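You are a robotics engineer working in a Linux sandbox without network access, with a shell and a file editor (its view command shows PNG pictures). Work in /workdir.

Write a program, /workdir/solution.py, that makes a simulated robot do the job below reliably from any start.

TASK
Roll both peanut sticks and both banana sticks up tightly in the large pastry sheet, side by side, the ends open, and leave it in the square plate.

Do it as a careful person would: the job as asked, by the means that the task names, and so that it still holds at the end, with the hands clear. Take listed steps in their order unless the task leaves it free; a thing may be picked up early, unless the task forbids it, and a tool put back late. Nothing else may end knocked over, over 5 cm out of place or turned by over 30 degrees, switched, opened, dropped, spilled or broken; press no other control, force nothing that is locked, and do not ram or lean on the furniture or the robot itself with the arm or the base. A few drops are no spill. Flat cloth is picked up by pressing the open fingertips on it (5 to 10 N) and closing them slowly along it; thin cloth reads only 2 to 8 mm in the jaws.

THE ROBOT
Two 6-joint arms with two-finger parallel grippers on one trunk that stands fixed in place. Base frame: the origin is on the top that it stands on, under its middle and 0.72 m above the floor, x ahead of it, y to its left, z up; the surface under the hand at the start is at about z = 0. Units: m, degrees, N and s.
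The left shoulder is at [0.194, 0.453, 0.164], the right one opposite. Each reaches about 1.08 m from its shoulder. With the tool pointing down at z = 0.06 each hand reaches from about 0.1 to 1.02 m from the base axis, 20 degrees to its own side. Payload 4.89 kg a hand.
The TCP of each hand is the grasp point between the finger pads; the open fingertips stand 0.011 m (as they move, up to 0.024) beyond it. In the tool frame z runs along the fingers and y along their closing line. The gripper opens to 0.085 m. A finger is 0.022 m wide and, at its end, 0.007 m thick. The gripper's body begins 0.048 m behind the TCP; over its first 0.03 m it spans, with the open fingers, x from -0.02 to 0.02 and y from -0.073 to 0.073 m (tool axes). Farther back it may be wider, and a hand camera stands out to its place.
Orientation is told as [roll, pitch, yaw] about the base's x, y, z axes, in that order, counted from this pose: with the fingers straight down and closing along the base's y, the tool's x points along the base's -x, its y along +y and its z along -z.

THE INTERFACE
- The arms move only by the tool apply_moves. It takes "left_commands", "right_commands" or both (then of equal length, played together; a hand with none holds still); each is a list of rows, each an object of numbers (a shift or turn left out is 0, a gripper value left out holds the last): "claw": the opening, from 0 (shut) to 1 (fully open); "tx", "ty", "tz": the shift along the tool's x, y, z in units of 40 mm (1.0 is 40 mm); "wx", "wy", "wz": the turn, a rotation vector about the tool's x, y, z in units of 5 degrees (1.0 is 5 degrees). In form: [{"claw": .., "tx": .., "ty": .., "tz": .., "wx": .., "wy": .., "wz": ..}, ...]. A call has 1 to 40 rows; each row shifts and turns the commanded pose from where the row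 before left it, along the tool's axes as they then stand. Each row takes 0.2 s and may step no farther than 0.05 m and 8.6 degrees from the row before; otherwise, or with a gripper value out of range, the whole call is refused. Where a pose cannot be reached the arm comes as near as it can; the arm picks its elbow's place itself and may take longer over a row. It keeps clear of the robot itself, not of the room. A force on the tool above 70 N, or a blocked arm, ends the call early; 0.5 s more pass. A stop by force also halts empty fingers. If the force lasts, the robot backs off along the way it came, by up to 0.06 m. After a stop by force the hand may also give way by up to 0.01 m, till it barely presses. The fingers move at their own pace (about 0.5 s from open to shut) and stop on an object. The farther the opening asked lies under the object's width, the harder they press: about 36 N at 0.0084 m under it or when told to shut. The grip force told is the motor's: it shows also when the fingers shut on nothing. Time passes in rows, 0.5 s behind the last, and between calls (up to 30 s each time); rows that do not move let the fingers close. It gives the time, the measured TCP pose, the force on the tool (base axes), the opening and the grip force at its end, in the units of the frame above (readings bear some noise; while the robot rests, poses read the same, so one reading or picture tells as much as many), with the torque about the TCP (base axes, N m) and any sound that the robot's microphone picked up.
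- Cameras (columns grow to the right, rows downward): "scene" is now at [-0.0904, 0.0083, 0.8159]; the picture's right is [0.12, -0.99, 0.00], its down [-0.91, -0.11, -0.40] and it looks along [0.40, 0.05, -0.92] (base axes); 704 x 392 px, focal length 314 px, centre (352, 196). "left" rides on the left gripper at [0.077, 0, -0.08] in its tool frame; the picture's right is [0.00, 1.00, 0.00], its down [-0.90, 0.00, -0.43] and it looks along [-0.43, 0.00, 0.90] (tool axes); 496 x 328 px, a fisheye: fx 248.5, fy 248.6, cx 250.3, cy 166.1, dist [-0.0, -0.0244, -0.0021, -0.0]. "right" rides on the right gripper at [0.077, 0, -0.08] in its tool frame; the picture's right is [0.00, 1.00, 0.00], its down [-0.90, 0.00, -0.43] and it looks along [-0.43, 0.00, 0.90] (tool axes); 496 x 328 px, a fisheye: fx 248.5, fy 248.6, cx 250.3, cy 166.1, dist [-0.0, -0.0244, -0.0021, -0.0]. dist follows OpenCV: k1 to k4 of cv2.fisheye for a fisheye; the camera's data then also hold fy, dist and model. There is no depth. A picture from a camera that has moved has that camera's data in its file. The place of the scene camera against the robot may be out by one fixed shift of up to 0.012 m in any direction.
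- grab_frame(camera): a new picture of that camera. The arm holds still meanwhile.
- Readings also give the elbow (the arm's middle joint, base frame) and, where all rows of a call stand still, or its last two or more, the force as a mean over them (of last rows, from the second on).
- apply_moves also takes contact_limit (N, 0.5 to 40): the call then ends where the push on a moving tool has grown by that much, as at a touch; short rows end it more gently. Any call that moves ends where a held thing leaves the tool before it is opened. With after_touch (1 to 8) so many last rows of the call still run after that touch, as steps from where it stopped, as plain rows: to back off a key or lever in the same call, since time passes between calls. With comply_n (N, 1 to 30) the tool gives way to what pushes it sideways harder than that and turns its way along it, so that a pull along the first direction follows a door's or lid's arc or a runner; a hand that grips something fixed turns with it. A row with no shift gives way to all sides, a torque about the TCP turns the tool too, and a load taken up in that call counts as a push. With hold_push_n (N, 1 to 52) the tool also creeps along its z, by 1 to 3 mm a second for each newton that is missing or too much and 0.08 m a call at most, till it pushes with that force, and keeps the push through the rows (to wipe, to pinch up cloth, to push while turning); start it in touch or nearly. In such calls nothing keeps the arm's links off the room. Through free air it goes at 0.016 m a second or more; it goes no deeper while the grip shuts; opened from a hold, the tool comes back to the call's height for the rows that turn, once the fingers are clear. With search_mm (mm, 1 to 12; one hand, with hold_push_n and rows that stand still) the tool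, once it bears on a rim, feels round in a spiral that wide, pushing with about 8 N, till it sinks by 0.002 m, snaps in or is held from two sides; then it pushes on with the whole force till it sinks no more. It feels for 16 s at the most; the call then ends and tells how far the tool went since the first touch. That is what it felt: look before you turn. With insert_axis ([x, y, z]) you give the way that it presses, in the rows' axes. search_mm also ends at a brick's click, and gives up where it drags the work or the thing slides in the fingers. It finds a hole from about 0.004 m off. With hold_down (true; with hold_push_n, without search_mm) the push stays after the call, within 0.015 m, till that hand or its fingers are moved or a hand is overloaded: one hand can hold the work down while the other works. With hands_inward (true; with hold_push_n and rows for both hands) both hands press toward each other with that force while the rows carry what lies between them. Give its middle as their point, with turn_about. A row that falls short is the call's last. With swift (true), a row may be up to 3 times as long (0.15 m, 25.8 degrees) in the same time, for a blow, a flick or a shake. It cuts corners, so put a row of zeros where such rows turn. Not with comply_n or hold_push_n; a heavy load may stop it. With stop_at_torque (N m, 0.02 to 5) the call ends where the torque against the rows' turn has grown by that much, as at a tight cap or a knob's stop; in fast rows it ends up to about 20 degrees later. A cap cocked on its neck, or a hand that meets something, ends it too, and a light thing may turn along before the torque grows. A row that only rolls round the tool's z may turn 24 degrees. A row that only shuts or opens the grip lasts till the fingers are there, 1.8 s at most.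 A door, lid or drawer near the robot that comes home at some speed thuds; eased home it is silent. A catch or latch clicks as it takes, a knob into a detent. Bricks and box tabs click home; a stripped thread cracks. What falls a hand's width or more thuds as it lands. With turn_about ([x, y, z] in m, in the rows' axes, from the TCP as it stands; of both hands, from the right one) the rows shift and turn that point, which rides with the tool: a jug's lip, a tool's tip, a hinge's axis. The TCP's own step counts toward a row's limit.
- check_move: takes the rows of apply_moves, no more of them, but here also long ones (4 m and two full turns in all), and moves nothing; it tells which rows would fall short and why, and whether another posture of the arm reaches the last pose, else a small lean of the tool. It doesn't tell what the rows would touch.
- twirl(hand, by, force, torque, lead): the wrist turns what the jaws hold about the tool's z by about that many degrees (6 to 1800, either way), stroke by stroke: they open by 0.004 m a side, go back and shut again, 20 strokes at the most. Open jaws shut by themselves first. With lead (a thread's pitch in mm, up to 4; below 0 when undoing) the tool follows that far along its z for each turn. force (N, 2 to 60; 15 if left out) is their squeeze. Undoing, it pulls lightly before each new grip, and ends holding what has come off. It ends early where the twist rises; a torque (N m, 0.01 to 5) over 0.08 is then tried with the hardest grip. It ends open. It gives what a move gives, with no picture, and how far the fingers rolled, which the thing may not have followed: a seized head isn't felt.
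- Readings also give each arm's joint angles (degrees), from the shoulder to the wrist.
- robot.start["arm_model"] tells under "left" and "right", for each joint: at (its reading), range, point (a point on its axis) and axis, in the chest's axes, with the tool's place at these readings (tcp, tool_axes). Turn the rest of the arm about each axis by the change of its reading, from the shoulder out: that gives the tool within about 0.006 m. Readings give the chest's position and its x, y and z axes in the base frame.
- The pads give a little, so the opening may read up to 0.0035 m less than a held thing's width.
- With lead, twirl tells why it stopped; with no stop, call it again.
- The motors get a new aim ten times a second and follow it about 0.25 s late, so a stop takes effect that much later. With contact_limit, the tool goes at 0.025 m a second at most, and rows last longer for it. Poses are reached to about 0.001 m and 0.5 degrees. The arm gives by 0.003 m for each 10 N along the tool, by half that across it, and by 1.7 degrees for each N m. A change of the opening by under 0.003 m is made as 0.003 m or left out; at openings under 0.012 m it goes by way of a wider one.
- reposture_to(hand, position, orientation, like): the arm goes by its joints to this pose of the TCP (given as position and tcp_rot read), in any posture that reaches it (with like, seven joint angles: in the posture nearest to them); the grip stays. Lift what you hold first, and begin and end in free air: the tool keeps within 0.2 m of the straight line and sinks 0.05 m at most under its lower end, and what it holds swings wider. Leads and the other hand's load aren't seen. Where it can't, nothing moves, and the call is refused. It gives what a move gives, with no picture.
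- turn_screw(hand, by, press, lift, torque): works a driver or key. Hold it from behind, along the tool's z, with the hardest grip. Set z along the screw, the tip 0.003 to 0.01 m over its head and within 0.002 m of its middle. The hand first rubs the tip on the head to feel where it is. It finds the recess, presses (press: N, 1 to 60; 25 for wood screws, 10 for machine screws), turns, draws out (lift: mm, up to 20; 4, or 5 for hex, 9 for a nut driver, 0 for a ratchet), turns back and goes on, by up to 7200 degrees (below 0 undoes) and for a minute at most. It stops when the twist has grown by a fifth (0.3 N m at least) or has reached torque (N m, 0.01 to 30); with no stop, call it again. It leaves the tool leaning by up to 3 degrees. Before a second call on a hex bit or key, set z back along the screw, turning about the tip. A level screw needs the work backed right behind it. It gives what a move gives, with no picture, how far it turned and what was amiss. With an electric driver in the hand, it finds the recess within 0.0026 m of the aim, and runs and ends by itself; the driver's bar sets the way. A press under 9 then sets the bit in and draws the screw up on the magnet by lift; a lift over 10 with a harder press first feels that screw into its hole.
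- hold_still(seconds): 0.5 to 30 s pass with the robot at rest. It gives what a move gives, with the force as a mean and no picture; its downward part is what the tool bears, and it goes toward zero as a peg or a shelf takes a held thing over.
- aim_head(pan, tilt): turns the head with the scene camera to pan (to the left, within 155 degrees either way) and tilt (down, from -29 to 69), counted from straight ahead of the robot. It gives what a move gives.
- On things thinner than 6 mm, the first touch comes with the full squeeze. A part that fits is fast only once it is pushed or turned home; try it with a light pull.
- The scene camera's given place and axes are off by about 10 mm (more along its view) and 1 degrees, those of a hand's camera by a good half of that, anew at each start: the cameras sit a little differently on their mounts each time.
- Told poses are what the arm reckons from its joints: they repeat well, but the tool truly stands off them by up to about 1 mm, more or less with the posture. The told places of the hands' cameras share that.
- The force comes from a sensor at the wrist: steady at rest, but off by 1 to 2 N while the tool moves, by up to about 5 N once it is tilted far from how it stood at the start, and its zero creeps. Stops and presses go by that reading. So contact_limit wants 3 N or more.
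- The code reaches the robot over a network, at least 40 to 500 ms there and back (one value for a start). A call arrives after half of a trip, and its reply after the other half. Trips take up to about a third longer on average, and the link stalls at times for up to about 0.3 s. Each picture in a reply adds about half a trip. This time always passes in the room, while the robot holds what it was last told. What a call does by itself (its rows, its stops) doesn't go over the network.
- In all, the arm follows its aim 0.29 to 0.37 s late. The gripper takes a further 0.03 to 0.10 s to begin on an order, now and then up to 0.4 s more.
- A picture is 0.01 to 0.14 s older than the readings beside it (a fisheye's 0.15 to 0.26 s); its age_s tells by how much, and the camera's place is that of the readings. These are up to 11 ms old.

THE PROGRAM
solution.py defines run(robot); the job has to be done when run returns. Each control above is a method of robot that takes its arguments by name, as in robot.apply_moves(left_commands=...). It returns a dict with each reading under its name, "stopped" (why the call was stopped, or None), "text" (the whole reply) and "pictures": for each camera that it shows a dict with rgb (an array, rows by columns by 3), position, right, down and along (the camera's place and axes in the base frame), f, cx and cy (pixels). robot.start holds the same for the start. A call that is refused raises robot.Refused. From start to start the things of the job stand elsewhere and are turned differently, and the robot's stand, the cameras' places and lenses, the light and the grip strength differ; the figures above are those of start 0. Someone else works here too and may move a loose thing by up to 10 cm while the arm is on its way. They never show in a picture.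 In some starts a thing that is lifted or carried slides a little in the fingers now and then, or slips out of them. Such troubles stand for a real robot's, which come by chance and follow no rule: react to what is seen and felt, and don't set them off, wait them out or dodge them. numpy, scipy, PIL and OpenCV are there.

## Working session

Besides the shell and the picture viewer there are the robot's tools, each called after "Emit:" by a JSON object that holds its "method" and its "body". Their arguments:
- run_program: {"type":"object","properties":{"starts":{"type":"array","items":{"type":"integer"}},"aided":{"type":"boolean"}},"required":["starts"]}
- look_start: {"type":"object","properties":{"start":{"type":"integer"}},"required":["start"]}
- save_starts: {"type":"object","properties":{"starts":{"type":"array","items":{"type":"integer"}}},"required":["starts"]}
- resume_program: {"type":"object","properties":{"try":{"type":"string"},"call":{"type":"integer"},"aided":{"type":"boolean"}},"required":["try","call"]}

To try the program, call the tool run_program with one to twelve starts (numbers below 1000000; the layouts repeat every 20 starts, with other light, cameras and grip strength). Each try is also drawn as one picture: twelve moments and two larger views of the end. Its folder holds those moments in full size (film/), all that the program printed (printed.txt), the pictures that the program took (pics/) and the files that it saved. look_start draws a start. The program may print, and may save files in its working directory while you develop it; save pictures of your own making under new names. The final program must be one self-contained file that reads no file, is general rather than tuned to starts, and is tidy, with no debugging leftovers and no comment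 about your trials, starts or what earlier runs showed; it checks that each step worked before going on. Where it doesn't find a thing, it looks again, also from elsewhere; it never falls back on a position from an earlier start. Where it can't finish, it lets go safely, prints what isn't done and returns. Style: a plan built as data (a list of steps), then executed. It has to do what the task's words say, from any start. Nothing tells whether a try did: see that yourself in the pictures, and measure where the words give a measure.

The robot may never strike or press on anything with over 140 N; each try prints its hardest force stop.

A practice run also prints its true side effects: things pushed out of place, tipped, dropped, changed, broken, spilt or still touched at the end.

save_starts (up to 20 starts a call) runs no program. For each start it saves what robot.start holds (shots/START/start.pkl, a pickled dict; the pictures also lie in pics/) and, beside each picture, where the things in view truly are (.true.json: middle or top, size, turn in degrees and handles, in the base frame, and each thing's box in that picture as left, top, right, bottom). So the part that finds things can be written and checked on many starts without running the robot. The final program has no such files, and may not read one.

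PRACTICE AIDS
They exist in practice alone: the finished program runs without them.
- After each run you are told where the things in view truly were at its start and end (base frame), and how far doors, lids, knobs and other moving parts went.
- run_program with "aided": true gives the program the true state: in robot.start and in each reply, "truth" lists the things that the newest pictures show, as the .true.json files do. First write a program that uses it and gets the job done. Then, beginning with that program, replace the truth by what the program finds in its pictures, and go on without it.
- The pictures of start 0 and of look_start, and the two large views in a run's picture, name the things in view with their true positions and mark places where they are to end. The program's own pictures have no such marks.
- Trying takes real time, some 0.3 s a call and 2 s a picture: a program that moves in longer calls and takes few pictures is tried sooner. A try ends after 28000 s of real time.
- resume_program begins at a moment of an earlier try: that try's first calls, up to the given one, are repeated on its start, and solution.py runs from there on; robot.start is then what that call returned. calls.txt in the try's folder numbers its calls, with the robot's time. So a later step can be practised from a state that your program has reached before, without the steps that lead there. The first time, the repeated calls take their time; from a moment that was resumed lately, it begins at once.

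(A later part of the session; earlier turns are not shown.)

Emit:
{"method": "run_program", "body": {"starts": [0,1,2,4,5,6,8,9,10,11,13,15], "aided": true}}

```text
start 0: the program ran to its end; ended at 90 s after 52 calls; force stops 0; side effects: none; picture: runs/024_start0/film.png
truly, at the start (base frame, m): plate top [0.43, -0.151, 0.004], turned 90.0 degrees; large pastry sheet middle [0.181, 0.062, 0.008], its own corners [[0.075, 0.112, 0.008], [0.091, -0.012, 0.008], [0.287, 0.012, 0.008], [0.272, 0.136, 0.008]], 100% lying open; peanut stick middle [0.193, 0.344, 0.012], turned 0.0 degrees; peanut stick middle [0.193, 0.303, 0.012], turned 0.0 degrees; banana stick middle [0.193, 0.262, 0.012], turned 0.0 degrees; banana stick middle [0.193, 0.221, 0.012], turned 0.0 degrees; wide bowl middle [0.412, 0.073, 0.041], turned 90.0 degrees; pastry wrapper middle [0.433, 0.06, 0.011], its own corners [[0.46, 0.041, 0.022], [0.446, 0.085, 0.009], [0.405, 0.077, 0.008], [0.416, 0.039, 0.01]], 100% lying open; pastry wrapper middle [0.448, 0.088, 0.01], its own corners [[0.467, 0.068, 0.02], [0.458, 0.111, 0.027], [0.431, 0.107, 0.004], [0.431, 0.062, 0.004]], 93% lying open; pastry wrapper middle [0.43, 0.066, 0.009], its own corners [[0.464, 0.048, 0.023], [0.443, 0.091, 0.008], [0.398, 0.084, 0.006], [0.412, 0.042, 0.008]], 100% lying open; pastry wrapper middle [0.434, 0.073, 0.008], its own corners [[0.467, 0.057, 0.022], [0.449, 0.096, 0.011], [0.402, 0.088, 0.006], [0.414, 0.049, 0.008]], 100% lying open; pastry wrapper middle [0.419, 0.066, 0.01], its own corners [[0.455, 0.062, 0.014], [0.427, 0.097, 0.006], [0.385, 0.071, 0.006], [0.407, 0.034, 0.01]], 100% lying open; pastry wrapper middle [0.425, 0.049, 0.008], its own corners [[0.449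, 0.033, 0.019], [0.451, 0.071, 0.006], [0.395, 0.065, 0.005], [0.404, 0.028, 0.01]], 100% lying open; pastry wrapper middle [0.416, 0.053, 0.009], its own corners [[0.444, 0.036, 0.015], [0.437, 0.075, 0.008], [0.389, 0.069, 0.005], [0.393, 0.031, 0.01]], 100% lying open; pastry wrapper middle [0.412, 0.064, 0.01], its own corners [[0.441, 0.054, 0.012], [0.425, 0.09, 0.008], [0.386, 0.077, 0.006], [0.403, 0.034, 0.01]], 100% lying open; pastry wrapper middle [0.431, 0.077, 0.007], its own corners [[0.466, 0.066, 0.02], [0.445, 0.106, 0.012], [0.395, 0.085, 0.005], [0.413, 0.05, 0.008]], 100% lying open
truly, at the end (base frame, m): plate top [0.43, -0.151, 0.004], turned 90.0 degrees; large pastry sheet middle [0.181, 0.014, 0.011], its own corners [[0.246, 0.108, 0.015], [0.153, 0.102, 0.008], [0.118, -0.083, 0.006], [0.231, -0.05, 0.016]], 82% lying open; peanut stick middle [0.183, 0.053, 0.017], turned -173.0 degrees; peanut stick middle [0.183, 0.07, 0.017], turned -173.0 degrees; banana stick middle [0.183, 0.054, 0.033], turned -173.0 degrees; banana stick middle [0.183, 0.072, 0.033], turned -173.0 degrees; rolling board middle [0.181, 0.062, 0.004], turned -83.0 degrees; filling tray middle [0.193, 0.282, 0.006], turned -90.0 degrees; wide bowl middle [0.412, 0.073, 0.041], turned 90.0 degrees; pastry wrapper middle [0.408, 0.061, 0.006], its own corners [[0.411, 0.033, 0.009], [0.435, 0.065, 0.006], [0.406, 0.089, 0.004], [0.38, 0.057, 0.004]], 100% lying open; pastry wrapper middle [0.412, 0.064, 0.01], its own corners [[0.441, 0.054, 0.012], [0.425, 0.09, 0.008], [0.386, 0.077, 0.006], [0.403, 0.034, 0.01]], 100% lying open; pastry wrapper middle [0.412, 0.068, 0.009], its own corners [[0.437, 0.051, 0.011], [0.434, 0.094, 0.006], [0.389, 0.082, 0.006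], [0.387, 0.043, 0.006]], 100% lying open; pastry wrapper middle [0.419, 0.066, 0.01], its own corners [[0.455, 0.062, 0.014], [0.427, 0.097, 0.006], [0.385, 0.071, 0.006], [0.407, 0.034, 0.01]], 100% lying open; pastry wrapper middle [0.416, 0.053, 0.009], its own corners [[0.444, 0.036, 0.015], [0.437, 0.075, 0.008], [0.389, 0.069, 0.005], [0.393, 0.031, 0.01]], 100% lying open; pastry wrapper middle [0.414, 0.044, 0.006], its own corners [[0.435, 0.035, 0.007], [0.416, 0.072, 0.004], [0.392, 0.052, 0.004], [0.411, 0.019, 0.019]], 100% lying open; pastry wrapper middle [0.419, 0.049, 0.006], its own corners [[0.426, 0.025, 0.014], [0.445, 0.051, 0.005], [0.414, 0.078, 0.004], [0.391, 0.045, 0.005]], 100% lying open
11, -0.09, -0.01] w=0.0224 gf=0.0 
[39] scoop left rows=14 t=60.7 real=35.9 p=[ 0.2009 -0.0533  0.0363] err=[-0.4  0.7  0.3] rot=[34.9, -0.2, 9.6] F=[-0.7, 1.6, 1.2] T=[-0.26, -0.07, -0.03] w=0.001 gf=35.9 
[40] arc left rows=13 t=64.0 real=51.8 p=[0.1833 0.0553 0.0741] err=[ 0.4 -1.4  1.8] rot=[-31.9, 0.1, 9.2] F=[-0.8, -1.6, -1.5] T=[0.1, -0.08, 0.07] w=0.001 gf=35.6 
[41] open left rows=8 t=66.3 real=17.3 p=[0.1835 0.0562 0.0846] err=[0.4 0.8 0. ] rot=[0.5, 0.2, 9.6] F=[-0.2, -0.4, -0.1] T=[0.07, -0.04, -0.01] w=0.0399 gf=0.0 
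[42]  left rows=2 t=67.4 real=1.6 p=[0.1859 0.0329 0.1395] err=[-1.   0.1 -0.5] rot=[0.2, -0.2, 9.1] F=[-0.3, 0.0, -0.7] T=[0.01, 0.0, -0.01] w=0.0847 gf=0.0 
    sheet [[98, 63, 41], [103, -59, 40], [197, -62, 8], [198, 62, 8]] top 0.046 open 0.72
     [('p', 94, 0, 17, 9.0, 0), ('p', 78, 0, 17, 9.0, 0), ('b', 94, 0, 33, 9.0, 0), ('b', 78, 1, 33, 9.0, 0)]
[44] grip left rows=9 t=70.3 real=29.5 p=[0.1871 0.032  0.035 ] err=[ 0.2 -0.3 -0.5] rot=[-0.1, 0.0, 9.5] F=[-0.2, 0.2, -0.7] T=[-0.02, -0.04, 0.0] w=0.0336 gf=5.2 
[45] lift left rows=19 t=75.0 real=59.1 p=[ 0.1998 -0.0848  0.1757] err=[ 0.7  0.1 -0.8] rot=[-0.1, 0.0, -172.9] F=[-0.1, -0.1, -1.2] T=[0.02, 0.02, -0.02] w=0.0333 gf=5.6 
[46] lay left rows=12 t=78.1 real=35.0 p=[0.1822 0.0584 0.0354] err=[ 0.5 -0.1 -0.1] rot=[0.1, 0.0, -172.9] F=[-0.3, -0.7, -1.0] T=[0.12, -0.05, 0.01] w=0.0333 gf=5.2 
[47] release left rows=7 t=80.8 real=27.3 p=[0.1867 0.0189 0.1401] err=[0.1 0.6 0.1] rot=[0.2, -0.1, -172.8] F=[-0.1, 0.2, -0.2] T=[-0.02, -0.03, -0.02] w=0.0851 gf=0.0 
    sheet [[152, -70, 15], [157, 23, 8], [-22, 81, 6], [-3, -37, 15]] top 0.039 open 0.83
     [('p', 105, -1, 17, -173.0, 0), ('p', 122, -3, 17, -173.0, 0), ('b', 106, -1, 33, -173.0, 0), ('b', 124, -3, 33, -173.0, 0)]
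tail end -12.740592409761529
[49] to edge left rows=7 t=83.0 real=6.6 p=[ 0.197  -0.0668  0.0354] err=[ 0.1 -0.   0.8] rot=[-19.8, 0.0, -172.8] F=[-0.5, 0.8, 0.7] T=[-0.13, -0.05, -0.01] w=0.0217 gf=0.0 
[50] scoop left rows=14 t=86.5 real=36.0 p=[ 0.1963 -0.0639  0.0371] err=[-0.5  1.9  1.1] rot=[-35.1, -0.4, -173.3] F=[-0.7, 1.9, 1.0] T=[-0.29, -0.07, -0.01] w=0.0 gf=28.6 
SHORT: ["left hand out of reach, approached as far as the arm can: row 13 (row 13: the arm would meet the robot's body; short by 0.003 m and 1.0 degrees)"]
[51] arc left rows=13 t=89.8 real=5.8 p=[0.175  0.1143 0.0746] err=[ 0.2 -0.8  3.2] rot=[21.5, 0.3, -173.0] F=[-0.3, -0.7, -0.9] T=[0.05, -0.03, 0.02] w=0.0 gf=28.5 
HALT arc

start 1: the program ran to its end; ended at 133 s after 58 calls; force stops 1, the hardest at 93 N; side effects: none; picture: runs/024_start1/film.png
truly, at the start (base frame, m): plate top [0.48, -0.151, 0.004], turned 90.0 degrees; large pastry sheet middle [0.267, 0.051, 0.008], its own corners [[0.166, 0.111, 0.008], [0.17, -0.014, 0.008], [0.368, -0.009, 0.008], [0.364, 0.116, 0.008]], 100% lying open; peanut stick middle [0.243, 0.344, 0.012], turned 0.0 degrees; peanut stick middle [0.243, 0.303, 0.012], turned 0.0 degrees; banana stick middle [0.243, 0.262, 0.012], turned 0.0 degrees; banana stick middle [0.243, 0.221, 0.012], turned 0.0 degrees; wide bowl middle [0.462, 0.073, 0.041], turned 90.0 degrees; pastry wrapper middle [0.462, 0.064, 0.01], its own corners [[0.491, 0.054, 0.012], [0.475, 0.09, 0.008], [0.436, 0.077, 0.006], [0.453, 0.034, 0.01]], 100% lying open; pastry wrapper middle [0.466, 0.053, 0.009], its own corners [[0.494, 0.036, 0.015], [0.487, 0.075, 0.008], [0.439, 0.069, 0.005], [0.443, 0.031, 0.01]], 100% lying open; pastry wrapper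 middle [0.469, 0.066, 0.01], its own corners [[0.505, 0.062, 0.014], [0.477, 0.097, 0.006], [0.435, 0.071, 0.006], [0.457, 0.034, 0.01]], 100% lying open; pastry wrapper middle [0.475, 0.049, 0.008], its own corners [[0.499, 0.033, 0.019], [0.501, 0.071, 0.006], [0.445, 0.065, 0.005], [0.454, 0.028, 0.01]], 100% lying open; pastry wrapper middle [0.483, 0.06, 0.011], its own corners [[0.51, 0.041, 0.022], [0.496, 0.085, 0.009], [0.455, 0.077, 0.008], [0.466, 0.039, 0.01]], 100% lying open; pastry wrapper middle [0.48, 0.066, 0.009], its own corners [[0.514, 0.048, 0.023], [0.493, 0.091, 0.008], [0.448, 0.084, 0.006], [0.462, 0.042, 0.008]], 100% lying open; pastry wrapper middle [0.484, 0.073, 0.008], its own corners [[0.517, 0.057, 0.022], [0.499, 0.096, 0.011], [0.452, 0.088, 0.006], [0.464, 0.049, 0.008]], 100% lying open; pastry wrapper middle [0.481, 0.077, 0.007], its own corners [[0.516, 0.066, 0.02], [0.495, 0.106, 0.012], [0.445, 0.085, 0.005], [0.463, 0.05, 0.008]], 100% lying open; pastry wrapper middle [0.498, 0.088, 0.01], its own corners [[0.517, 0.068, 0.02], [0.508, 0.111, 0.027], [0.481, 0.107, 0.004], [0.481, 0.062, 0.004]], 93% lying open
truly, at the end (base frame, m): plate top [0.48, -0.151, 0.004], turned 90.0 degrees; large pastry sheet middle [0.268, 0.056, 0.014], its own corners [[0.203, 0.063, 0.03], [0.312, 0.075, 0.015], [0.326, 0.131, 0.008], [0.201, 0.123, 0.008]], 62% lying open; peanut stick middle [0.262, 0.11, 0.017], turned 6.0 degrees; banana stick middle [0.264, 0.075, 0.017], turned 2.0 degrees; rolling board middle [0.267, 0.051, 0.004], turned -89.0 degrees; pastry wrapper middle [0.458, 0.061, 0.006], its own corners [[0.461, 0.033, 0.009], [0.485, 0.065, 0.006], [0.456, 0.089, 0.004], [0.43, 0.057, 0.004]], 100% lying open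; wide bowl middle [0.462, 0.073, 0.041], turned 90.0 degrees; pastry wrapper middle [0.462, 0.064, 0.01], its own corners [[0.491, 0.054, 0.012], [0.475, 0.09, 0.008], [0.436, 0.077, 0.006], [0.453, 0.034, 0.01]], 100% lying open; pastry wrapper middle [0.462, 0.068, 0.009], its own corners [[0.487, 0.051, 0.011], [0.484, 0.094, 0.006], [0.439, 0.082, 0.006], [0.437, 0.043, 0.006]], 100% lying open; pastry wrapper middle [0.464, 0.044, 0.006], its own corners [[0.485, 0.035, 0.007], [0.466, 0.072, 0.004], [0.442, 0.052, 0.004], [0.461, 0.019, 0.019]], 100% lying open; pastry wrapper middle [0.466, 0.053, 0.009], its own corners [[0.494, 0.036, 0.015], [0.487, 0.075, 0.008], [0.439, 0.069, 0.005], [0.443, 0.031, 0.01]], 100% lying open; pastry wrapper middle [0.469, 0.066, 0.01], its own corners [[0.505, 0.062, 0.014], [0.477, 0.097, 0.006], [0.435, 0.071, 0.006], [0.457, 0.034, 0.01]], 100% lying open; pastry wrapper middle [0.469, 0.049, 0.006], its own corners [[0.476, 0.025, 0.014], [0.495, 0.051, 0.005], [0.464, 0.078, 0.004], [0.441, 0.045, 0.005]], 100% lying open; pastry wrapper middle [0.474, 0.051, 0.006], its own corners [[0.488, 0.029, 0.015], [0.501, 0.065, 0.005], [0.46, 0.076, 0.005], [0.448, 0.037, 0.006]], 100% lying open; pastry wrapper middle [0.475, 0.049, 0.008], its own corners [[0.499, 0.033, 0.019], [0.501, 0.071, 0.006], [0.445, 0.065, 0.005], [0.454, 0.028, 0.01]], 100% lying open; pastry wrapper middle [0.48, 0.066, 0.009], its own corners [[0.514, 0.048, 0.023], [0.493, 0.091, 0.008], [0.448, 0.084, 0.006], [0.462, 0.042, 0.008]], 100% lying open
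ift left rows=19 t=101.0 real=15.3 p=[ 0.2706 -0.0972  0.1922] err=[-0.1 -0.2 -0.3] rot=[-0.1, -0.3, -178.9] F=[-0.7, 1.2, -0.8] T=[-0.17, -0.09, 0.01] w=0.0319 gf=0.1 
[44] lay left rows=12 t=104.5 real=18.2 p=[0.2663 0.0626 0.0357] err=[-0.4 -0.9  0.2] rot=[0.2, -0.2, -178.8] F=[0.6, 0.7, 0.4] T=[-0.11, 0.09, 0.01] w=0.0319 gf=0.0 
    sheet [[-4, 57, 6], [0, -68, 6], [198, -61, 8], [194, 64, 8]] top 0.009 open 1.0
     [('p', 83, -4, 17, 5.0, 180), ('p', 46, -3, 17, 5.0, 0), ('b', 120, 0, 18, 7.0, 135), ('b', 63, -2, 17, 5.0, 0)]
[46] release left rows=8 t=107.9 real=8.7 p=[0.2683 0.0073 0.1389] err=[ 0.2  0.3 -1.1] rot=[-0.3, -0.2, -178.5] F=[1.0, 1.7, 0.3] T=[-0.27, 0.16, 0.01] w=0.0853 gf=0.0 
    sheet [[-4, 57, 6], [0, -68, 6], [198, -61, 8], [194, 64, 8]] top 0.009 open 1.0
     [('p', 83, -4, 17, 5.0, 180), ('p', 46, -3, 17, 5.0, 0), ('b', 120, 0, 18, 7.0, 135), ('b', 63, -2, 17, 5.0, 0)]
tail end -1.6777690626912019
[49] to edge left rows=7 t=111.6 real=5.6 p=[ 0.27   -0.0683  0.0349] err=[ 0.  -0.7  0.3] rot=[-19.7, 0.1, -178.4] F=[-0.3, 0.2, -0.2] T=[-0.06, -0.01, -0.02] w=0.022 gf=0.1 
[50] scoop left rows=14 t=115.5 real=34.9 p=[ 0.271  -0.0671  0.0369] err=[ 1.  -0.5  0.9] rot=[-34.7, -0.1, -178.4] F=[-0.4, -0.8, -0.5] T=[0.08, -0.02, -0.07] w=0.0012 gf=38.9 
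[51] arc left rows=13 t=119.3 real=63.0 p=[0.2652 0.1281 0.0704] err=[ 0.2 -0.7  0.2] rot=[30.7, 0.3, -178.8] F=[0.1, 2.0, 0.0] T=[-0.2, -0.05, 0.04] w=0.0012 gf=38.9 
[52] open left rows=8 t=122.0 real=23.2 p=[0.2647 0.1284 0.0846] err=[-0.3  0.1  0. ] rot=[-0.1, 0.3, -178.8] F=[0.2, 1.7, -0.2] T=[-0.23, 0.03, 0.02] w=0.0403 gf=0.0 
[54]  left rows=3 t=124.4 real=2.0 p=[0.2661 0.0624 0.1398] err=[-0.6 -1.1 -0.2] rot=[-0.1, 0.4, -178.7] F=[0.3, 2.3, -0.1] T=[-0.36, 0.04, 0.0] w=0.0853 gf=0.0 
    sheet [[132, 62, 24], [134, -48, 14], [192, -61, 8], [188, 64, 8]] top 0.029 open 0.64
     [('p', 113, -2, 17, 4.0, 0), ('p', 162, -1, 17, 6.0, 0), ('b', 135, 1, 17, 4.0, 90), ('b', 83, 0, 17, 4.0, 90)]
[56] away right rows=21 t=130.4 real=5.9 p=[ 0.4001 -0.5499  0.3201] err=[0.1 0.1 0.1] rot=[0.3, -0.3, 0.2] F=[0.0, 0.5, -0.1] T=[-0.11, 0.0, 0.0] w=0.0853 gf=0.0 
[57] grip left rows=11 t=132.8 real=15.2 p=[0.2667 0.0688 0.0438] err=[0.  4.8 8.4] rot=[-0.6, -0.1, -178.5] F=[0.8, 0.7, 0.3] T=[-0.1, 0.12, 0.01] w=0.0536 gf=0.1 stopped in row 8 (left hand): the force on the tool passed its limit at 93 N (the readings are from after the stop); the commanded pose is now the measured one
HALT grip

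start 2: the program ran to its end; ended at 132 s after 66 calls; force stops 0; side effects: none; picture: runs/024_start2/film.png
truly, at the start (base frame, m): plate top [0.48, -0.201, 0.004], turned 90.0 degrees; large pastry sheet middle [0.248, 0.0, 0.008], its own corners [[0.149, 0.063, 0.008], [0.149, -0.062, 0.008], [0.347, -0.062, 0.008], [0.347, 0.063, 0.008]], 100% lying open; peanut stick middle [0.244, 0.286, 0.012], turned 3.0 degrees; peanut stick middle [0.246, 0.245, 0.012], turned 3.0 degrees; banana stick middle [0.248, 0.204, 0.012], turned 3.0 degrees; banana stick middle [0.251, 0.163, 0.012], turned 3.0 degrees; wide bowl middle [0.462, 0.023, 0.041], turned 90.0 degrees; pastry wrapper middle [0.483, 0.01, 0.011], its own corners [[0.51, -0.009, 0.022], [0.496, 0.035, 0.009], [0.455, 0.027, 0.008], [0.466, -0.011, 0.01]], 100% lying open; pastry wrapper middle [0.462, 0.014, 0.01], its own corners [[0.491, 0.004, 0.012], [0.475, 0.04, 0.008], [0.436, 0.027, 0.006], [0.453, -0.016, 0.01]], 100% lying open; pastry wrapper middle [0.469, 0.016, 0.01], its own corners [[0.505, 0.012, 0.014], [0.477, 0.047, 0.006], [0.435, 0.021, 0.006], [0.457, -0.016, 0.01]], 100% lying open; pastry wrapper middle [0.466, 0.003, 0.009], its own corners [[0.494, -0.014, 0.015], [0.487, 0.025, 0.008], [0.439, 0.019, 0.005], [0.443, -0.019, 0.01]], 100% lying open; pastry wrapper middle [0.48, 0.016, 0.009], its own corners [[0.514, -0.002, 0.023], [0.493, 0.041, 0.008], [0.448, 0.034, 0.006], [0.462, -0.008, 0.008]], 100% lying open; pastry wrapper middle [0.462, 0.018, 0.009], its own corners [[0.487, 0.001, 0.011], [0.484, 0.044, 0.006], [0.439, 0.032, 0.006], [0.437, -0.007, 0.006]], 100% lying open; pastry wrapper middle [0.475, -0.001, 0.008], its own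 corners [[0.499, -0.017, 0.019], [0.501, 0.021, 0.006], [0.445, 0.015, 0.005], [0.454, -0.022, 0.01]], 100% lying open; pastry wrapper middle [0.484, 0.023, 0.008], its own corners [[0.517, 0.007, 0.022], [0.499, 0.046, 0.011], [0.452, 0.038, 0.006], [0.464, -0.001, 0.008]], 100% lying open; pastry wrapper middle [0.498, 0.038, 0.01], its own corners [[0.517, 0.018, 0.02], [0.508, 0.061, 0.027], [0.481, 0.057, 0.004], [0.481, 0.012, 0.004]], 93% lying open
truly, at the end (base frame, m): plate top [0.48, -0.201, 0.004], turned 90.0 degrees; large pastry sheet middle [0.249, 0.014, 0.018], its own corners [[0.192, 0.029, 0.046], [0.311, 0.034, 0.033], [0.307, 0.083, 0.008], [0.182, 0.076, 0.008]], 58% lying open; peanut stick middle [0.269, 0.023, 0.017], turned -1.0 degrees; banana stick middle [0.238, 0.075, 0.017], turned -174.0 degrees; pastry wrapper middle [0.464, -0.006, 0.006], its own corners [[0.485, -0.015, 0.007], [0.466, 0.022, 0.004], [0.442, 0.002, 0.004], [0.461, -0.031, 0.019]], 100% lying open; wide bowl middle [0.462, 0.023, 0.041], turned 90.0 degrees; pastry wrapper middle [0.466, 0.003, 0.009], its own corners [[0.494, -0.014, 0.015], [0.487, 0.025, 0.008], [0.439, 0.019, 0.005], [0.443, -0.019, 0.01]], 100% lying open; pastry wrapper middle [0.469, -0.001, 0.006], its own corners [[0.476, -0.025, 0.014], [0.495, 0.001, 0.005], [0.464, 0.028, 0.004], [0.441, -0.005, 0.005]], 100% lying open; square plate middle [0.48, -0.201, 0.018], turned 90.0 degrees; pastry wrapper middle [0.475, -0.001, 0.008], its own corners [[0.499, -0.017, 0.019], [0.501, 0.021, 0.006], [0.445, 0.015, 0.005], [0.454, -0.022, 0.01]], 100% lying open; pastry wrapper middle [0.462, 0.014, 0.01], its own corners [[0.491, 0.004, 0.012], [0.475, 0.04, 0.008], [0.436, 0.027, 0.006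], [0.453, -0.016, 0.01]], 100% lying open; pastry wrapper middle [0.462, 0.018, 0.009], its own corners [[0.487, 0.001, 0.011], [0.484, 0.044, 0.006], [0.439, 0.032, 0.006], [0.437, -0.007, 0.006]], 100% lying open; pastry wrapper middle [0.469, 0.016, 0.01], its own corners [[0.505, 0.012, 0.014], [0.477, 0.047, 0.006], [0.435, 0.021, 0.006], [0.457, -0.016, 0.01]], 100% lying open; peanut roll middle [0.514, -0.165, 0.009], turned 123.0 degrees; peanut roll middle [0.521, -0.154, 0.009], turned 123.0 degrees; pastry wrapper middle [0.483, 0.01, 0.011], its own corners [[0.51, -0.009, 0.022], [0.496, 0.035, 0.009], [0.455, 0.027, 0.008], [0.466, -0.011, 0.01]], 100% lying open
 gf=0.0 
[50] scoop left rows=14 t=103.6 real=48.6 p=[ 0.248  -0.1167  0.0359] err=[ 0.   0.3 -0.1] rot=[-34.9, 0.0, 179.8] F=[2.3, 0.2, 0.6] T=[0.0, 0.29, 0.2] w=0.0016 gf=20.7 
[51] arc left rows=13 t=107.1 real=56.0 p=[0.248  0.0742 0.07  ] err=[0. 0. 0.] rot=[30.7, 0.1, -179.9] F=[-2.2, -0.2, 0.8] T=[0.11, -0.29, 0.16] w=0.0016 gf=20.7 
[52] open left rows=8 t=109.5 real=19.6 p=[0.2483 0.0738 0.0845] err=[ 0.3  0.2 -0.1] rot=[-0.2, -0.1, 179.9] F=[-0.3, -0.5, 0.7] T=[0.07, -0.04, -0.01] w=0.0403 gf=0.0 
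[54]  left rows=3 t=111.5 real=1.7 p=[0.2481 0.0104 0.1403] err=[ 0.1 -0.6  0.3] rot=[-0.2, -0.1, 180.0] F=[-0.3, -0.5, 0.3] T=[0.05, -0.04, 0.0] w=0.0851 gf=0.2 
    sheet [[176, 50, 41], [188, -65, 18], [196, -59, 8], [190, 66, 8]] top 0.041 open 0.52
     [('p', 147, -20, 17, 2.0, 0), ('p', 112, -1, 18, 2.0, 142), ('b', 130, 4, 17, -178.0, 90), ('b', 188, 10, 17, -174.0, 90)]
[56] away right rows=20 t=116.8 real=5.2 p=[ 0.4003 -0.5499  0.3197] err=[ 0.3  0.1 -0.3] rot=[0.3, 0.2, 0.2] F=[-1.1, -0.4, 0.0] T=[0.05, -0.14, -0.02] w=0.0851 gf=0.1 
[57] grip left rows=11 t=119.9 real=24.2 p=[0.248  0.0113 0.0361] err=[ 0.  -0.2  0.7] rot=[-0.2, -0.3, 180.0] F=[0.3, 0.7, 2.8] T=[0.2, -0.06, -0.01] w=0.0509 gf=20.6 
[58] carry left rows=18 t=121.4 real=21.5 p=[0.2483 0.0102 0.1098] err=[-221.6  217.7  -13.6] rot=[0.2, -0.1, 179.9] F=[-0.3, -0.4, 0.3] T=[0.05, -0.06, -0.02] w=0.0339 gf=0.1 stopped in row 4 (left hand): the held thing left the tool; the commanded pose is now the measured one
[60] down left rows=19 t=126.6 real=7.7 p=[ 0.4705 -0.2075  0.0308] err=[ 0.6  0.  -0.1] rot=[-0.1, -0.2, -57.1] F=[-0.2, -0.6, 0.4] T=[0.08, -0.01, 0.0] w=0.0339 gf=0.1 
[61] release left rows=8 t=129.3 real=3.0 p=[ 0.4695 -0.2074  0.1501] err=[-0.4  0.1  0.1] rot=[0.0, -0.2, -57.1] F=[-0.2, -0.5, -0.2] T=[0.07, -0.02, -0.01] w=0.0851 gf=0.1 
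    sheet [[104, -350, 46], [2, -289, 33], [-22, -332, 8], [87, -395, 8]] top 0.047 open 0.58
     [('p', 43, -303, 17, -1.0, 0), ('p', 79, -283, 17, -1.0, 180), ('b', 72, -302, 17, 179.0, 90), ('b', 41, -363, 17, -174.0, 90)]
CHECK obs ok
[64] observer left rows=4 t=131.8 real=1.8 p=[ 0.399  -0.0985  0.1101] err=[-0.1  0.   0.1] rot=[0.0, -25.2, -57.1] F=[-2.7, 0.0, 0.8] T=[0.04, -0.32, 0.13] w=0.0851 gf=0.1 
    sheet [[104, -350, 46], [2, -289, 33], [-22, -332, 8], [87, -395, 8]] top 0.047 open 0.58
     [('p', 43, -303, 17, -1.0, 0), ('p', 79, -283, 17, -1.0, 180), ('b', 72, -302, 17, 179.0, 90), ('b', 41, -363, 17, -174.0, 90)]

start 4: the program ran to its end; ended at 67 s after 40 calls; force stops 0; side effects: big wrapper is still touched; picture: runs/024_start4/film.png
truly, at the start (base frame, m): plate top [0.43, -0.151, 0.004], turned 90.0 degrees; large pastry sheet middle [0.199, 0.058, 0.008], its own corners [[0.101, 0.122, 0.008], [0.099, -0.003, 0.008], [0.297, -0.006, 0.008], [0.299, 0.119, 0.008]], 100% lying open; peanut stick middle [0.187, 0.328, 0.012], turned 0.0 degrees; peanut stick middle [0.186, 0.287, 0.012], turned 0.0 degrees; banana stick middle [0.186, 0.246, 0.012], turned 0.0 degrees; banana stick middle [0.186, 0.205, 0.012], turned 0.0 degrees; wide bowl middle [0.412, 0.073, 0.041], turned 90.0 degrees; pastry wrapper middle [0.433, 0.06, 0.011], its own corners [[0.46, 0.041, 0.022], [0.446, 0.085, 0.009], [0.405, 0.077, 0.008], [0.416, 0.039, 0.01]], 100% lying open; pastry wrapper middle [0.448, 0.088, 0.01], its own corners [[0.467, 0.068, 0.02], [0.458, 0.111, 0.027], [0.431, 0.107, 0.004], [0.431, 0.062, 0.004]], 93% lying open; pastry wrapper middle [0.43, 0.066, 0.009], its own corners [[0.464, 0.048, 0.023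], [0.443, 0.091, 0.008], [0.398, 0.084, 0.006], [0.412, 0.042, 0.008]], 100% lying open; pastry wrapper middle [0.434, 0.073, 0.008], its own corners [[0.467, 0.057, 0.022], [0.449, 0.096, 0.011], [0.402, 0.088, 0.006], [0.414, 0.049, 0.008]], 100% lying open; pastry wrapper middle [0.425, 0.049, 0.008], its own corners [[0.449, 0.033, 0.019], [0.451, 0.071, 0.006], [0.395, 0.065, 0.005], [0.404, 0.028, 0.01]], 100% lying open; pastry wrapper middle [0.419, 0.066, 0.01], its own corners [[0.455, 0.062, 0.014], [0.427, 0.097, 0.006], [0.385, 0.071, 0.006], [0.407, 0.034, 0.01]], 100% lying open; pastry wrapper middle [0.416, 0.053, 0.009], its own corners [[0.444, 0.036, 0.015], [0.437, 0.075, 0.008], [0.389, 0.069, 0.005], [0.393, 0.031, 0.01]], 100% lying open; pastry wrapper middle [0.412, 0.064, 0.01], its own corners [[0.441, 0.054, 0.012], [0.425, 0.09, 0.008], [0.386, 0.077, 0.006], [0.403, 0.034, 0.01]], 100% lying open; pastry wrapper middle [0.431, 0.077, 0.007], its own corners [[0.466, 0.066, 0.02], [0.445, 0.106, 0.012], [0.395, 0.085, 0.005], [0.413, 0.05, 0.008]], 100% lying open
truly, at the end (base frame, m): plate top [0.43, -0.151, 0.004], turned 90.0 degrees; large pastry sheet middle [0.196, 0.042, 0.01], its own corners [[0.125, -0.045, 0.027], [0.246, -0.058, 0.027], [0.269, 0.133, 0.008], [0.145, 0.147, 0.008]], 98% lying open; peanut stick middle [0.196, 0.044, 0.017], turned -6.0 degrees; peanut stick middle [0.194, 0.027, 0.017], turned -6.0 degrees; banana stick middle [0.195, 0.044, 0.033], turned -6.0 degrees; banana stick middle [0.193, 0.027, 0.033], turned -6.0 degrees; rolling board middle [0.199, 0.058, 0.004], turned -91.0 degrees; pastry wrapper middle [0.412, 0.064, 0.01], its own corners [[0.441, 0.054, 0.012], [0.425, 0.09, 0.008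], [0.386, 0.077, 0.006], [0.403, 0.034, 0.01]], 100% lying open; wide bowl middle [0.412, 0.073, 0.041], turned 90.0 degrees; square plate middle [0.43, -0.151, 0.018], turned 90.0 degrees; pastry wrapper middle [0.433, 0.06, 0.011], its own corners [[0.46, 0.041, 0.022], [0.446, 0.085, 0.009], [0.405, 0.077, 0.008], [0.416, 0.039, 0.01]], 100% lying open; pastry wrapper middle [0.43, 0.066, 0.009], its own corners [[0.464, 0.048, 0.023], [0.443, 0.091, 0.008], [0.398, 0.084, 0.006], [0.412, 0.042, 0.008]], 100% lying open; pastry wrapper middle [0.431, 0.077, 0.007], its own corners [[0.466, 0.066, 0.02], [0.445, 0.106, 0.012], [0.395, 0.085, 0.005], [0.413, 0.05, 0.008]], 100% lying open; pastry wrapper middle [0.434, 0.073, 0.008], its own corners [[0.467, 0.057, 0.022], [0.449, 0.096, 0.011], [0.402, 0.088, 0.006], [0.414, 0.049, 0.008]], 100% lying open; peanut roll middle [0.464, -0.115, 0.009], turned 123.0 degrees; peanut roll middle [0.471, -0.104, 0.009], turned 123.0 degrees
 -50, 8], [248, -63, 3], [269, 133, 8], [145, 147, 8]] top 0.009 open 1.0
     [('p', 196, 43, 17, -6.0, 0), ('p', 194, 27, 17, -6.0, 0), ('b', 186, 246, 12, 0.0, 0), ('b', 186, 205, 12, 0.0, 0)]
[27] gather left rows=14 t=47.1 real=7.1 p=[0.1867 0.2257 0.0325] err=[-0.1  0.2  0.3] rot=[0.0, 19.7, -0.3] F=[0.0, -0.5, -2.0] T=[0.09, 0.07, -0.04] w=0.0312 gf=2.9 
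[28] carry left rows=9 t=49.9 real=6.4 p=[0.1956 0.035  0.0883] err=[-0.7  0.1 -0.4] rot=[0.4, 19.9, -6.3] F=[-0.1, -0.7, -1.6] T=[0.1, 0.08, -0.02] w=0.0312 gf=2.9 
[30] place left rows=12 t=53.7 real=5.9 p=[0.1951 0.0356 0.1027] err=[-0.9  0.7 -0.2] rot=[-0.3, 20.2, -6.4] F=[-0.1, -0.4, -1.5] T=[0.08, 0.06, -0.06] w=0.038 gf=0.1 
[31]  left rows=3 t=55.2 real=1.7 p=[0.196  0.0345 0.1306] err=[ 0.5 -0.5  0.6] rot=[0.0, -0.1, -6.4] F=[0.1, 0.2, 0.1] T=[0.0, -0.02, -0.01] w=0.0848 gf=0.1 
    sheet [[0, 63, 8], [0, -63, 3], [197, -62, 8], [198, 62, 8]] top 0.009 open 1.0
     [('p', 100, 0, 16, -6.0, 1), ('p', 84, 1, 16, -6.0, 1), ('b', 100, 1, 33, -6.0, 1), ('b', 84, 2, 33, -6.0, 1)]
CHECK obs right hand would fall short: row 2, 3 (row 2: the arm would meet the robot's body; short by 0.015 m and 2.0 degrees; no clear posture reaches the last pose from here)
CHECK obs right hand would fall short: row 3 (row 3: the arm would meet the robot's body; short by 0.041 m and 0.0 degrees; no clear posture reaches the last pose from here; it does with the tool turned by [0.0, 27.0, 12.0] degrees about the base axes)
CHECK obs right hand would fall short: row 3 (row 3: the arm would meet the robot's body; short by 0.088 m and 0.0 degrees; another posture of the arm reaches the last pose)
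[36] square left rows=10 t=59.5 real=17.2 p=[0.1957 0.0356 0.0348] err=[ 0.2  0.6 -0.2] rot=[0.1, 0.0, -5.9] F=[-0.3, 0.2, -1.0] T=[-0.02, -0.06, -0.01] w=0.0324 gf=1.8 
[37] leave left rows=6 t=61.7 real=6.4 p=[0.1954 0.0357 0.0831] err=[-0.1  0.7  0.4] rot=[0.1, -0.1, -5.9] F=[-0.1, 0.0, -0.2] T=[-0.04, -0.02, -0.03] w=0.0392 gf=0.0 
[38] to edge left rows=7 t=64.0 real=3.8 p=[ 0.1848 -0.0603  0.0341] err=[-0.4 -0.8 -0.5] rot=[20.0, 0.3, -6.4] F=[0.0, -0.3, 2.4] T=[-0.09, -0.01, 0.02] w=0.0224 gf=0.0 
SHORT: ['left hand out of reach, approached as far as the arm can: row 11 (row 11: the arm would meet the other arm; short by 0.003 m and 0.0 degrees)']
[39] scoop left rows=14 t=67.1 real=24.0 p=[ 0.1864 -0.0512  0.042 ] err=[1.1 7.3 6. ] rot=[33.2, -0.2, -6.5] F=[0.6, -0.9, 3.3] T=[-0.16, 0.04, 0.05] w=0.01 gf=0.1 
HALT scoop

start 5: the program ran to its end; ended at 131 s after 66 calls; force stops 0; side effects: none; picture: runs/024_start5/film.png
truly, at the start (base frame, m): plate top [0.48, -0.151, 0.004], turned 90.0 degrees; large pastry sheet middle [0.249, 0.034, 0.008], its own corners [[0.148, 0.094, 0.008], [0.152, -0.031, 0.008], [0.35, -0.025, 0.008], [0.346, 0.1, 0.008]], 100% lying open; peanut stick middle [0.243, 0.344, 0.012], turned 0.0 degrees; peanut stick middle [0.243, 0.303, 0.012], turned 0.0 degrees; banana stick middle [0.243, 0.262, 0.012], turned 0.0 degrees; banana stick middle [0.243, 0.221, 0.012], turned 0.0 degrees; wide bowl middle [0.462, 0.073, 0.041], turned 90.0 degrees; pastry wrapper middle [0.483, 0.06, 0.011], its own corners [[0.51, 0.041, 0.022], [0.496, 0.085, 0.009], [0.455, 0.077, 0.008], [0.466, 0.039, 0.01]], 100% lying open; pastry wrapper middle [0.466, 0.053, 0.009], its own corners [[0.494, 0.036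, 0.015], [0.487, 0.075, 0.008], [0.439, 0.069, 0.005], [0.443, 0.031, 0.01]], 100% lying open; pastry wrapper middle [0.475, 0.049, 0.008], its own corners [[0.499, 0.033, 0.019], [0.501, 0.071, 0.006], [0.445, 0.065, 0.005], [0.454, 0.028, 0.01]], 100% lying open; pastry wrapper middle [0.462, 0.064, 0.01], its own corners [[0.491, 0.054, 0.012], [0.475, 0.09, 0.008], [0.436, 0.077, 0.006], [0.453, 0.034, 0.01]], 100% lying open; pastry wrapper middle [0.464, 0.044, 0.006], its own corners [[0.485, 0.035, 0.007], [0.466, 0.072, 0.004], [0.442, 0.052, 0.004], [0.461, 0.019, 0.019]], 100% lying open; pastry wrapper middle [0.469, 0.066, 0.01], its own corners [[0.505, 0.062, 0.014], [0.477, 0.097, 0.006], [0.435, 0.071, 0.006], [0.457, 0.034, 0.01]], 100% lying open; pastry wrapper middle [0.48, 0.066, 0.009], its own corners [[0.514, 0.048, 0.023], [0.493, 0.091, 0.008], [0.448, 0.084, 0.006], [0.462, 0.042, 0.008]], 100% lying open; pastry wrapper middle [0.462, 0.068, 0.009], its own corners [[0.487, 0.051, 0.011], [0.484, 0.094, 0.006], [0.439, 0.082, 0.006], [0.437, 0.043, 0.006]], 100% lying open; pastry wrapper middle [0.484, 0.073, 0.008], its own corners [[0.517, 0.057, 0.022], [0.499, 0.096, 0.011], [0.452, 0.088, 0.006], [0.464, 0.049, 0.008]], 100% lying open
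truly, at the end (base frame, m): plate top [0.48, -0.151, 0.004], turned 90.0 degrees; large pastry sheet middle [0.46, -0.16, 0.016], its own corners [[0.438, -0.244, 0.017], [0.376, -0.154, 0.02], [0.46, -0.082, 0.005], [0.486, -0.164, 0.004]], 50% lying open; peanut stick middle [0.471, -0.156, 0.014], turned -57.0 degrees; peanut stick middle [0.455, -0.166, 0.013], turned -57.0 degrees; banana stick middle [0.436, -0.18, 0.012], turned -56.0 degrees; pastry wrapper middle [0.464, 0.044, 0.006], its own corners [[0.485, 0.035, 0.007], [0.466, 0.072, 0.004], [0.442, 0.052, 0.004], [0.461, 0.019, 0.019]], 100% lying open; wide bowl middle [0.462, 0.073, 0.041], turned 90.0 degrees; pastry wrapper middle [0.466, 0.053, 0.009], its own corners [[0.494, 0.036, 0.015], [0.487, 0.075, 0.008], [0.439, 0.069, 0.005], [0.443, 0.031, 0.01]], 100% lying open; pastry wrapper middle [0.469, 0.049, 0.006], its own corners [[0.476, 0.025, 0.014], [0.495, 0.051, 0.005], [0.464, 0.078, 0.004], [0.441, 0.045, 0.005]], 100% lying open; square plate middle [0.48, -0.151, 0.018], turned 90.0 degrees; pastry wrapper middle [0.475, 0.049, 0.008], its own corners [[0.499, 0.033, 0.019], [0.501, 0.071, 0.006], [0.445, 0.065, 0.005], [0.454, 0.028, 0.01]], 100% lying open; pastry wrapper middle [0.462, 0.064, 0.01], its own corners [[0.491, 0.054, 0.012], [0.475, 0.09, 0.008], [0.436, 0.077, 0.006], [0.453, 0.034, 0.01]], 100% lying open; pastry wrapper middle [0.462, 0.068, 0.009], its own corners [[0.487, 0.051, 0.011], [0.484, 0.094, 0.006], [0.439, 0.082, 0.006], [0.437, 0.043, 0.006]], 100% lying open; peanut roll middle [0.514, -0.115, 0.009], turned 123.0 degrees; pastry wrapper middle [0.469, 0.066, 0.01], its own corners [[0.505, 0.062, 0.014], [0.477, 0.097, 0.006], [0.435, 0.071,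 0.006], [0.457, 0.034, 0.01]], 100% lying open; peanut roll middle [0.521, -0.104, 0.009], turned 123.0 degrees
6 real=4.1 p=[ 0.2521 -0.084   0.034 ] err=[-0.5  0.6 -0.6] rot=[-19.9, -0.2, -178.4] F=[-0.2, -0.5, 1.7] T=[-0.02, 0.0, 0.01] w=0.0224 gf=0.1 
[50] scoop left rows=14 t=101.3 real=34.8 p=[ 0.2531 -0.0837  0.0365] err=[ 0.5 -0.1  0.5] rot=[-35.0, 0.0, -178.4] F=[-0.3, 0.3, 2.2] T=[-0.1, 0.0, 0.01] w=0.0016 gf=32.0 
[51] arc left rows=13 t=104.8 real=58.2 p=[0.247  0.1039 0.071 ] err=[ 0.1 -0.9  1.2] rot=[30.7, 0.1, -178.4] F=[-0.9, 1.3, 1.0] T=[-0.05, -0.15, 0.06] w=0.0016 gf=32.0 
[52] open left rows=8 t=107.3 real=25.7 p=[0.2467 0.1049 0.0844] err=[-0.2  0.6 -0.2] rot=[0.2, 0.0, -178.4] F=[-0.3, 0.1, 0.0] T=[-0.01, -0.06, 0.01] w=0.0405 gf=0.0 
[54]  left rows=3 t=109.2 real=1.7 p=[0.2491 0.0439 0.1401] err=[0.4 0.9 0.1] rot=[0.2, 0.0, -178.3] F=[-0.3, 0.4, 0.8] T=[-0.05, -0.06, 0.0] w=0.0853 gf=0.1 
    sheet [[164, 52, 12], [170, -58, 16], [194, -62, 8], [190, 63, 8]] top 0.046 open 0.47
     [('p', 114, 0, 17, -178.0, 0), ('p', 131, -1, 17, -178.0, 0), ('b', 115, 1, 33, -178.0, 0), ('b', 132, 0, 33, -178.0, 0)]
[56] away right rows=20 t=114.4 real=5.7 p=[ 0.3994 -0.5502  0.3183] err=[-0.6 -0.2 -1.7] rot=[0.5, 0.1, 0.0] F=[-0.2, 0.4, -0.2] T=[-0.09, -0.03, 0.01] w=0.0853 gf=0.0 
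[57] grip left rows=11 t=118.1 real=38.0 p=[0.2486 0.0437 0.0347] err=[-0.1  0.2 -0.7] rot=[0.0, -0.2, -177.8] F=[-0.2, 0.3, 0.0] T=[-0.06, -0.03, 0.0] w=0.0348 gf=5.1 
[58] carry left rows=18 t=122.7 real=65.2 p=[ 0.4706 -0.1573  0.1225] err=[ 0.7  0.2 -0.9] rot=[0.0, 0.4, -57.0] F=[-0.1, 0.1, -0.9] T=[-0.02, -0.05, 0.0] w=0.0348 gf=4.7 
[60] down left rows=5 t=124.9 real=25.7 p=[ 0.4703 -0.1576  0.0307] err=[ 0.4 -0.1 -0.2] rot=[-0.2, -0.3, -57.0] F=[-0.3, 0.2, 0.1] T=[-0.02, -0.05, 0.02] w=0.0348 gf=4.6 
[61] release left rows=8 t=128.3 real=32.1 p=[ 0.4696 -0.1574  0.1499] err=[-0.3  0.1 -0.1] rot=[-0.2, -0.4, -57.0] F=[-0.4, 0.3, -0.2] T=[-0.04, -0.07, 0.0] w=0.0848 gf=0.2 
    sheet [[74, 55, 17], [77, -54, 20], [-33, -69, 5], [-10, 14, 4]] top 0.037 open 0.5
     [('p', -2, -1, 14, -57.0, 44), ('p', 17, -1, 13, -57.0, 45), ('b', 8, 0, 27, -57.0, 44), ('b', 41, 0, 12, -56.0, 90)]
CHECK obs ok
[64] observer left rows=4 t=130.7 real=1.7 p=[ 0.3987 -0.0487  0.1093] err=[-0.4 -0.2 -0.7] rot=[0.0, -25.4, -57.0] F=[-1.0, 0.8, 0.8] T=[-0.03, -0.17, 0.03] w=0.0848 gf=0.0 
    sheet [[74, 55, 17], [77, -54, 20], [-33, -69, 5], [-10, 14, 4]] top 0.037 open 0.5
     [('p', -2, -1, 14, -57.0, 44), ('p', 17, -1, 13, -57.0, 45), ('b', 8, 0, 27, -57.0, 44), ('b', 41, 0, 12, -56.0, 90)]

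start 6: the program ran to its end; ended at 117 s after 66 calls; force stops 0; side effects: none; picture: runs/024_start6/film.png
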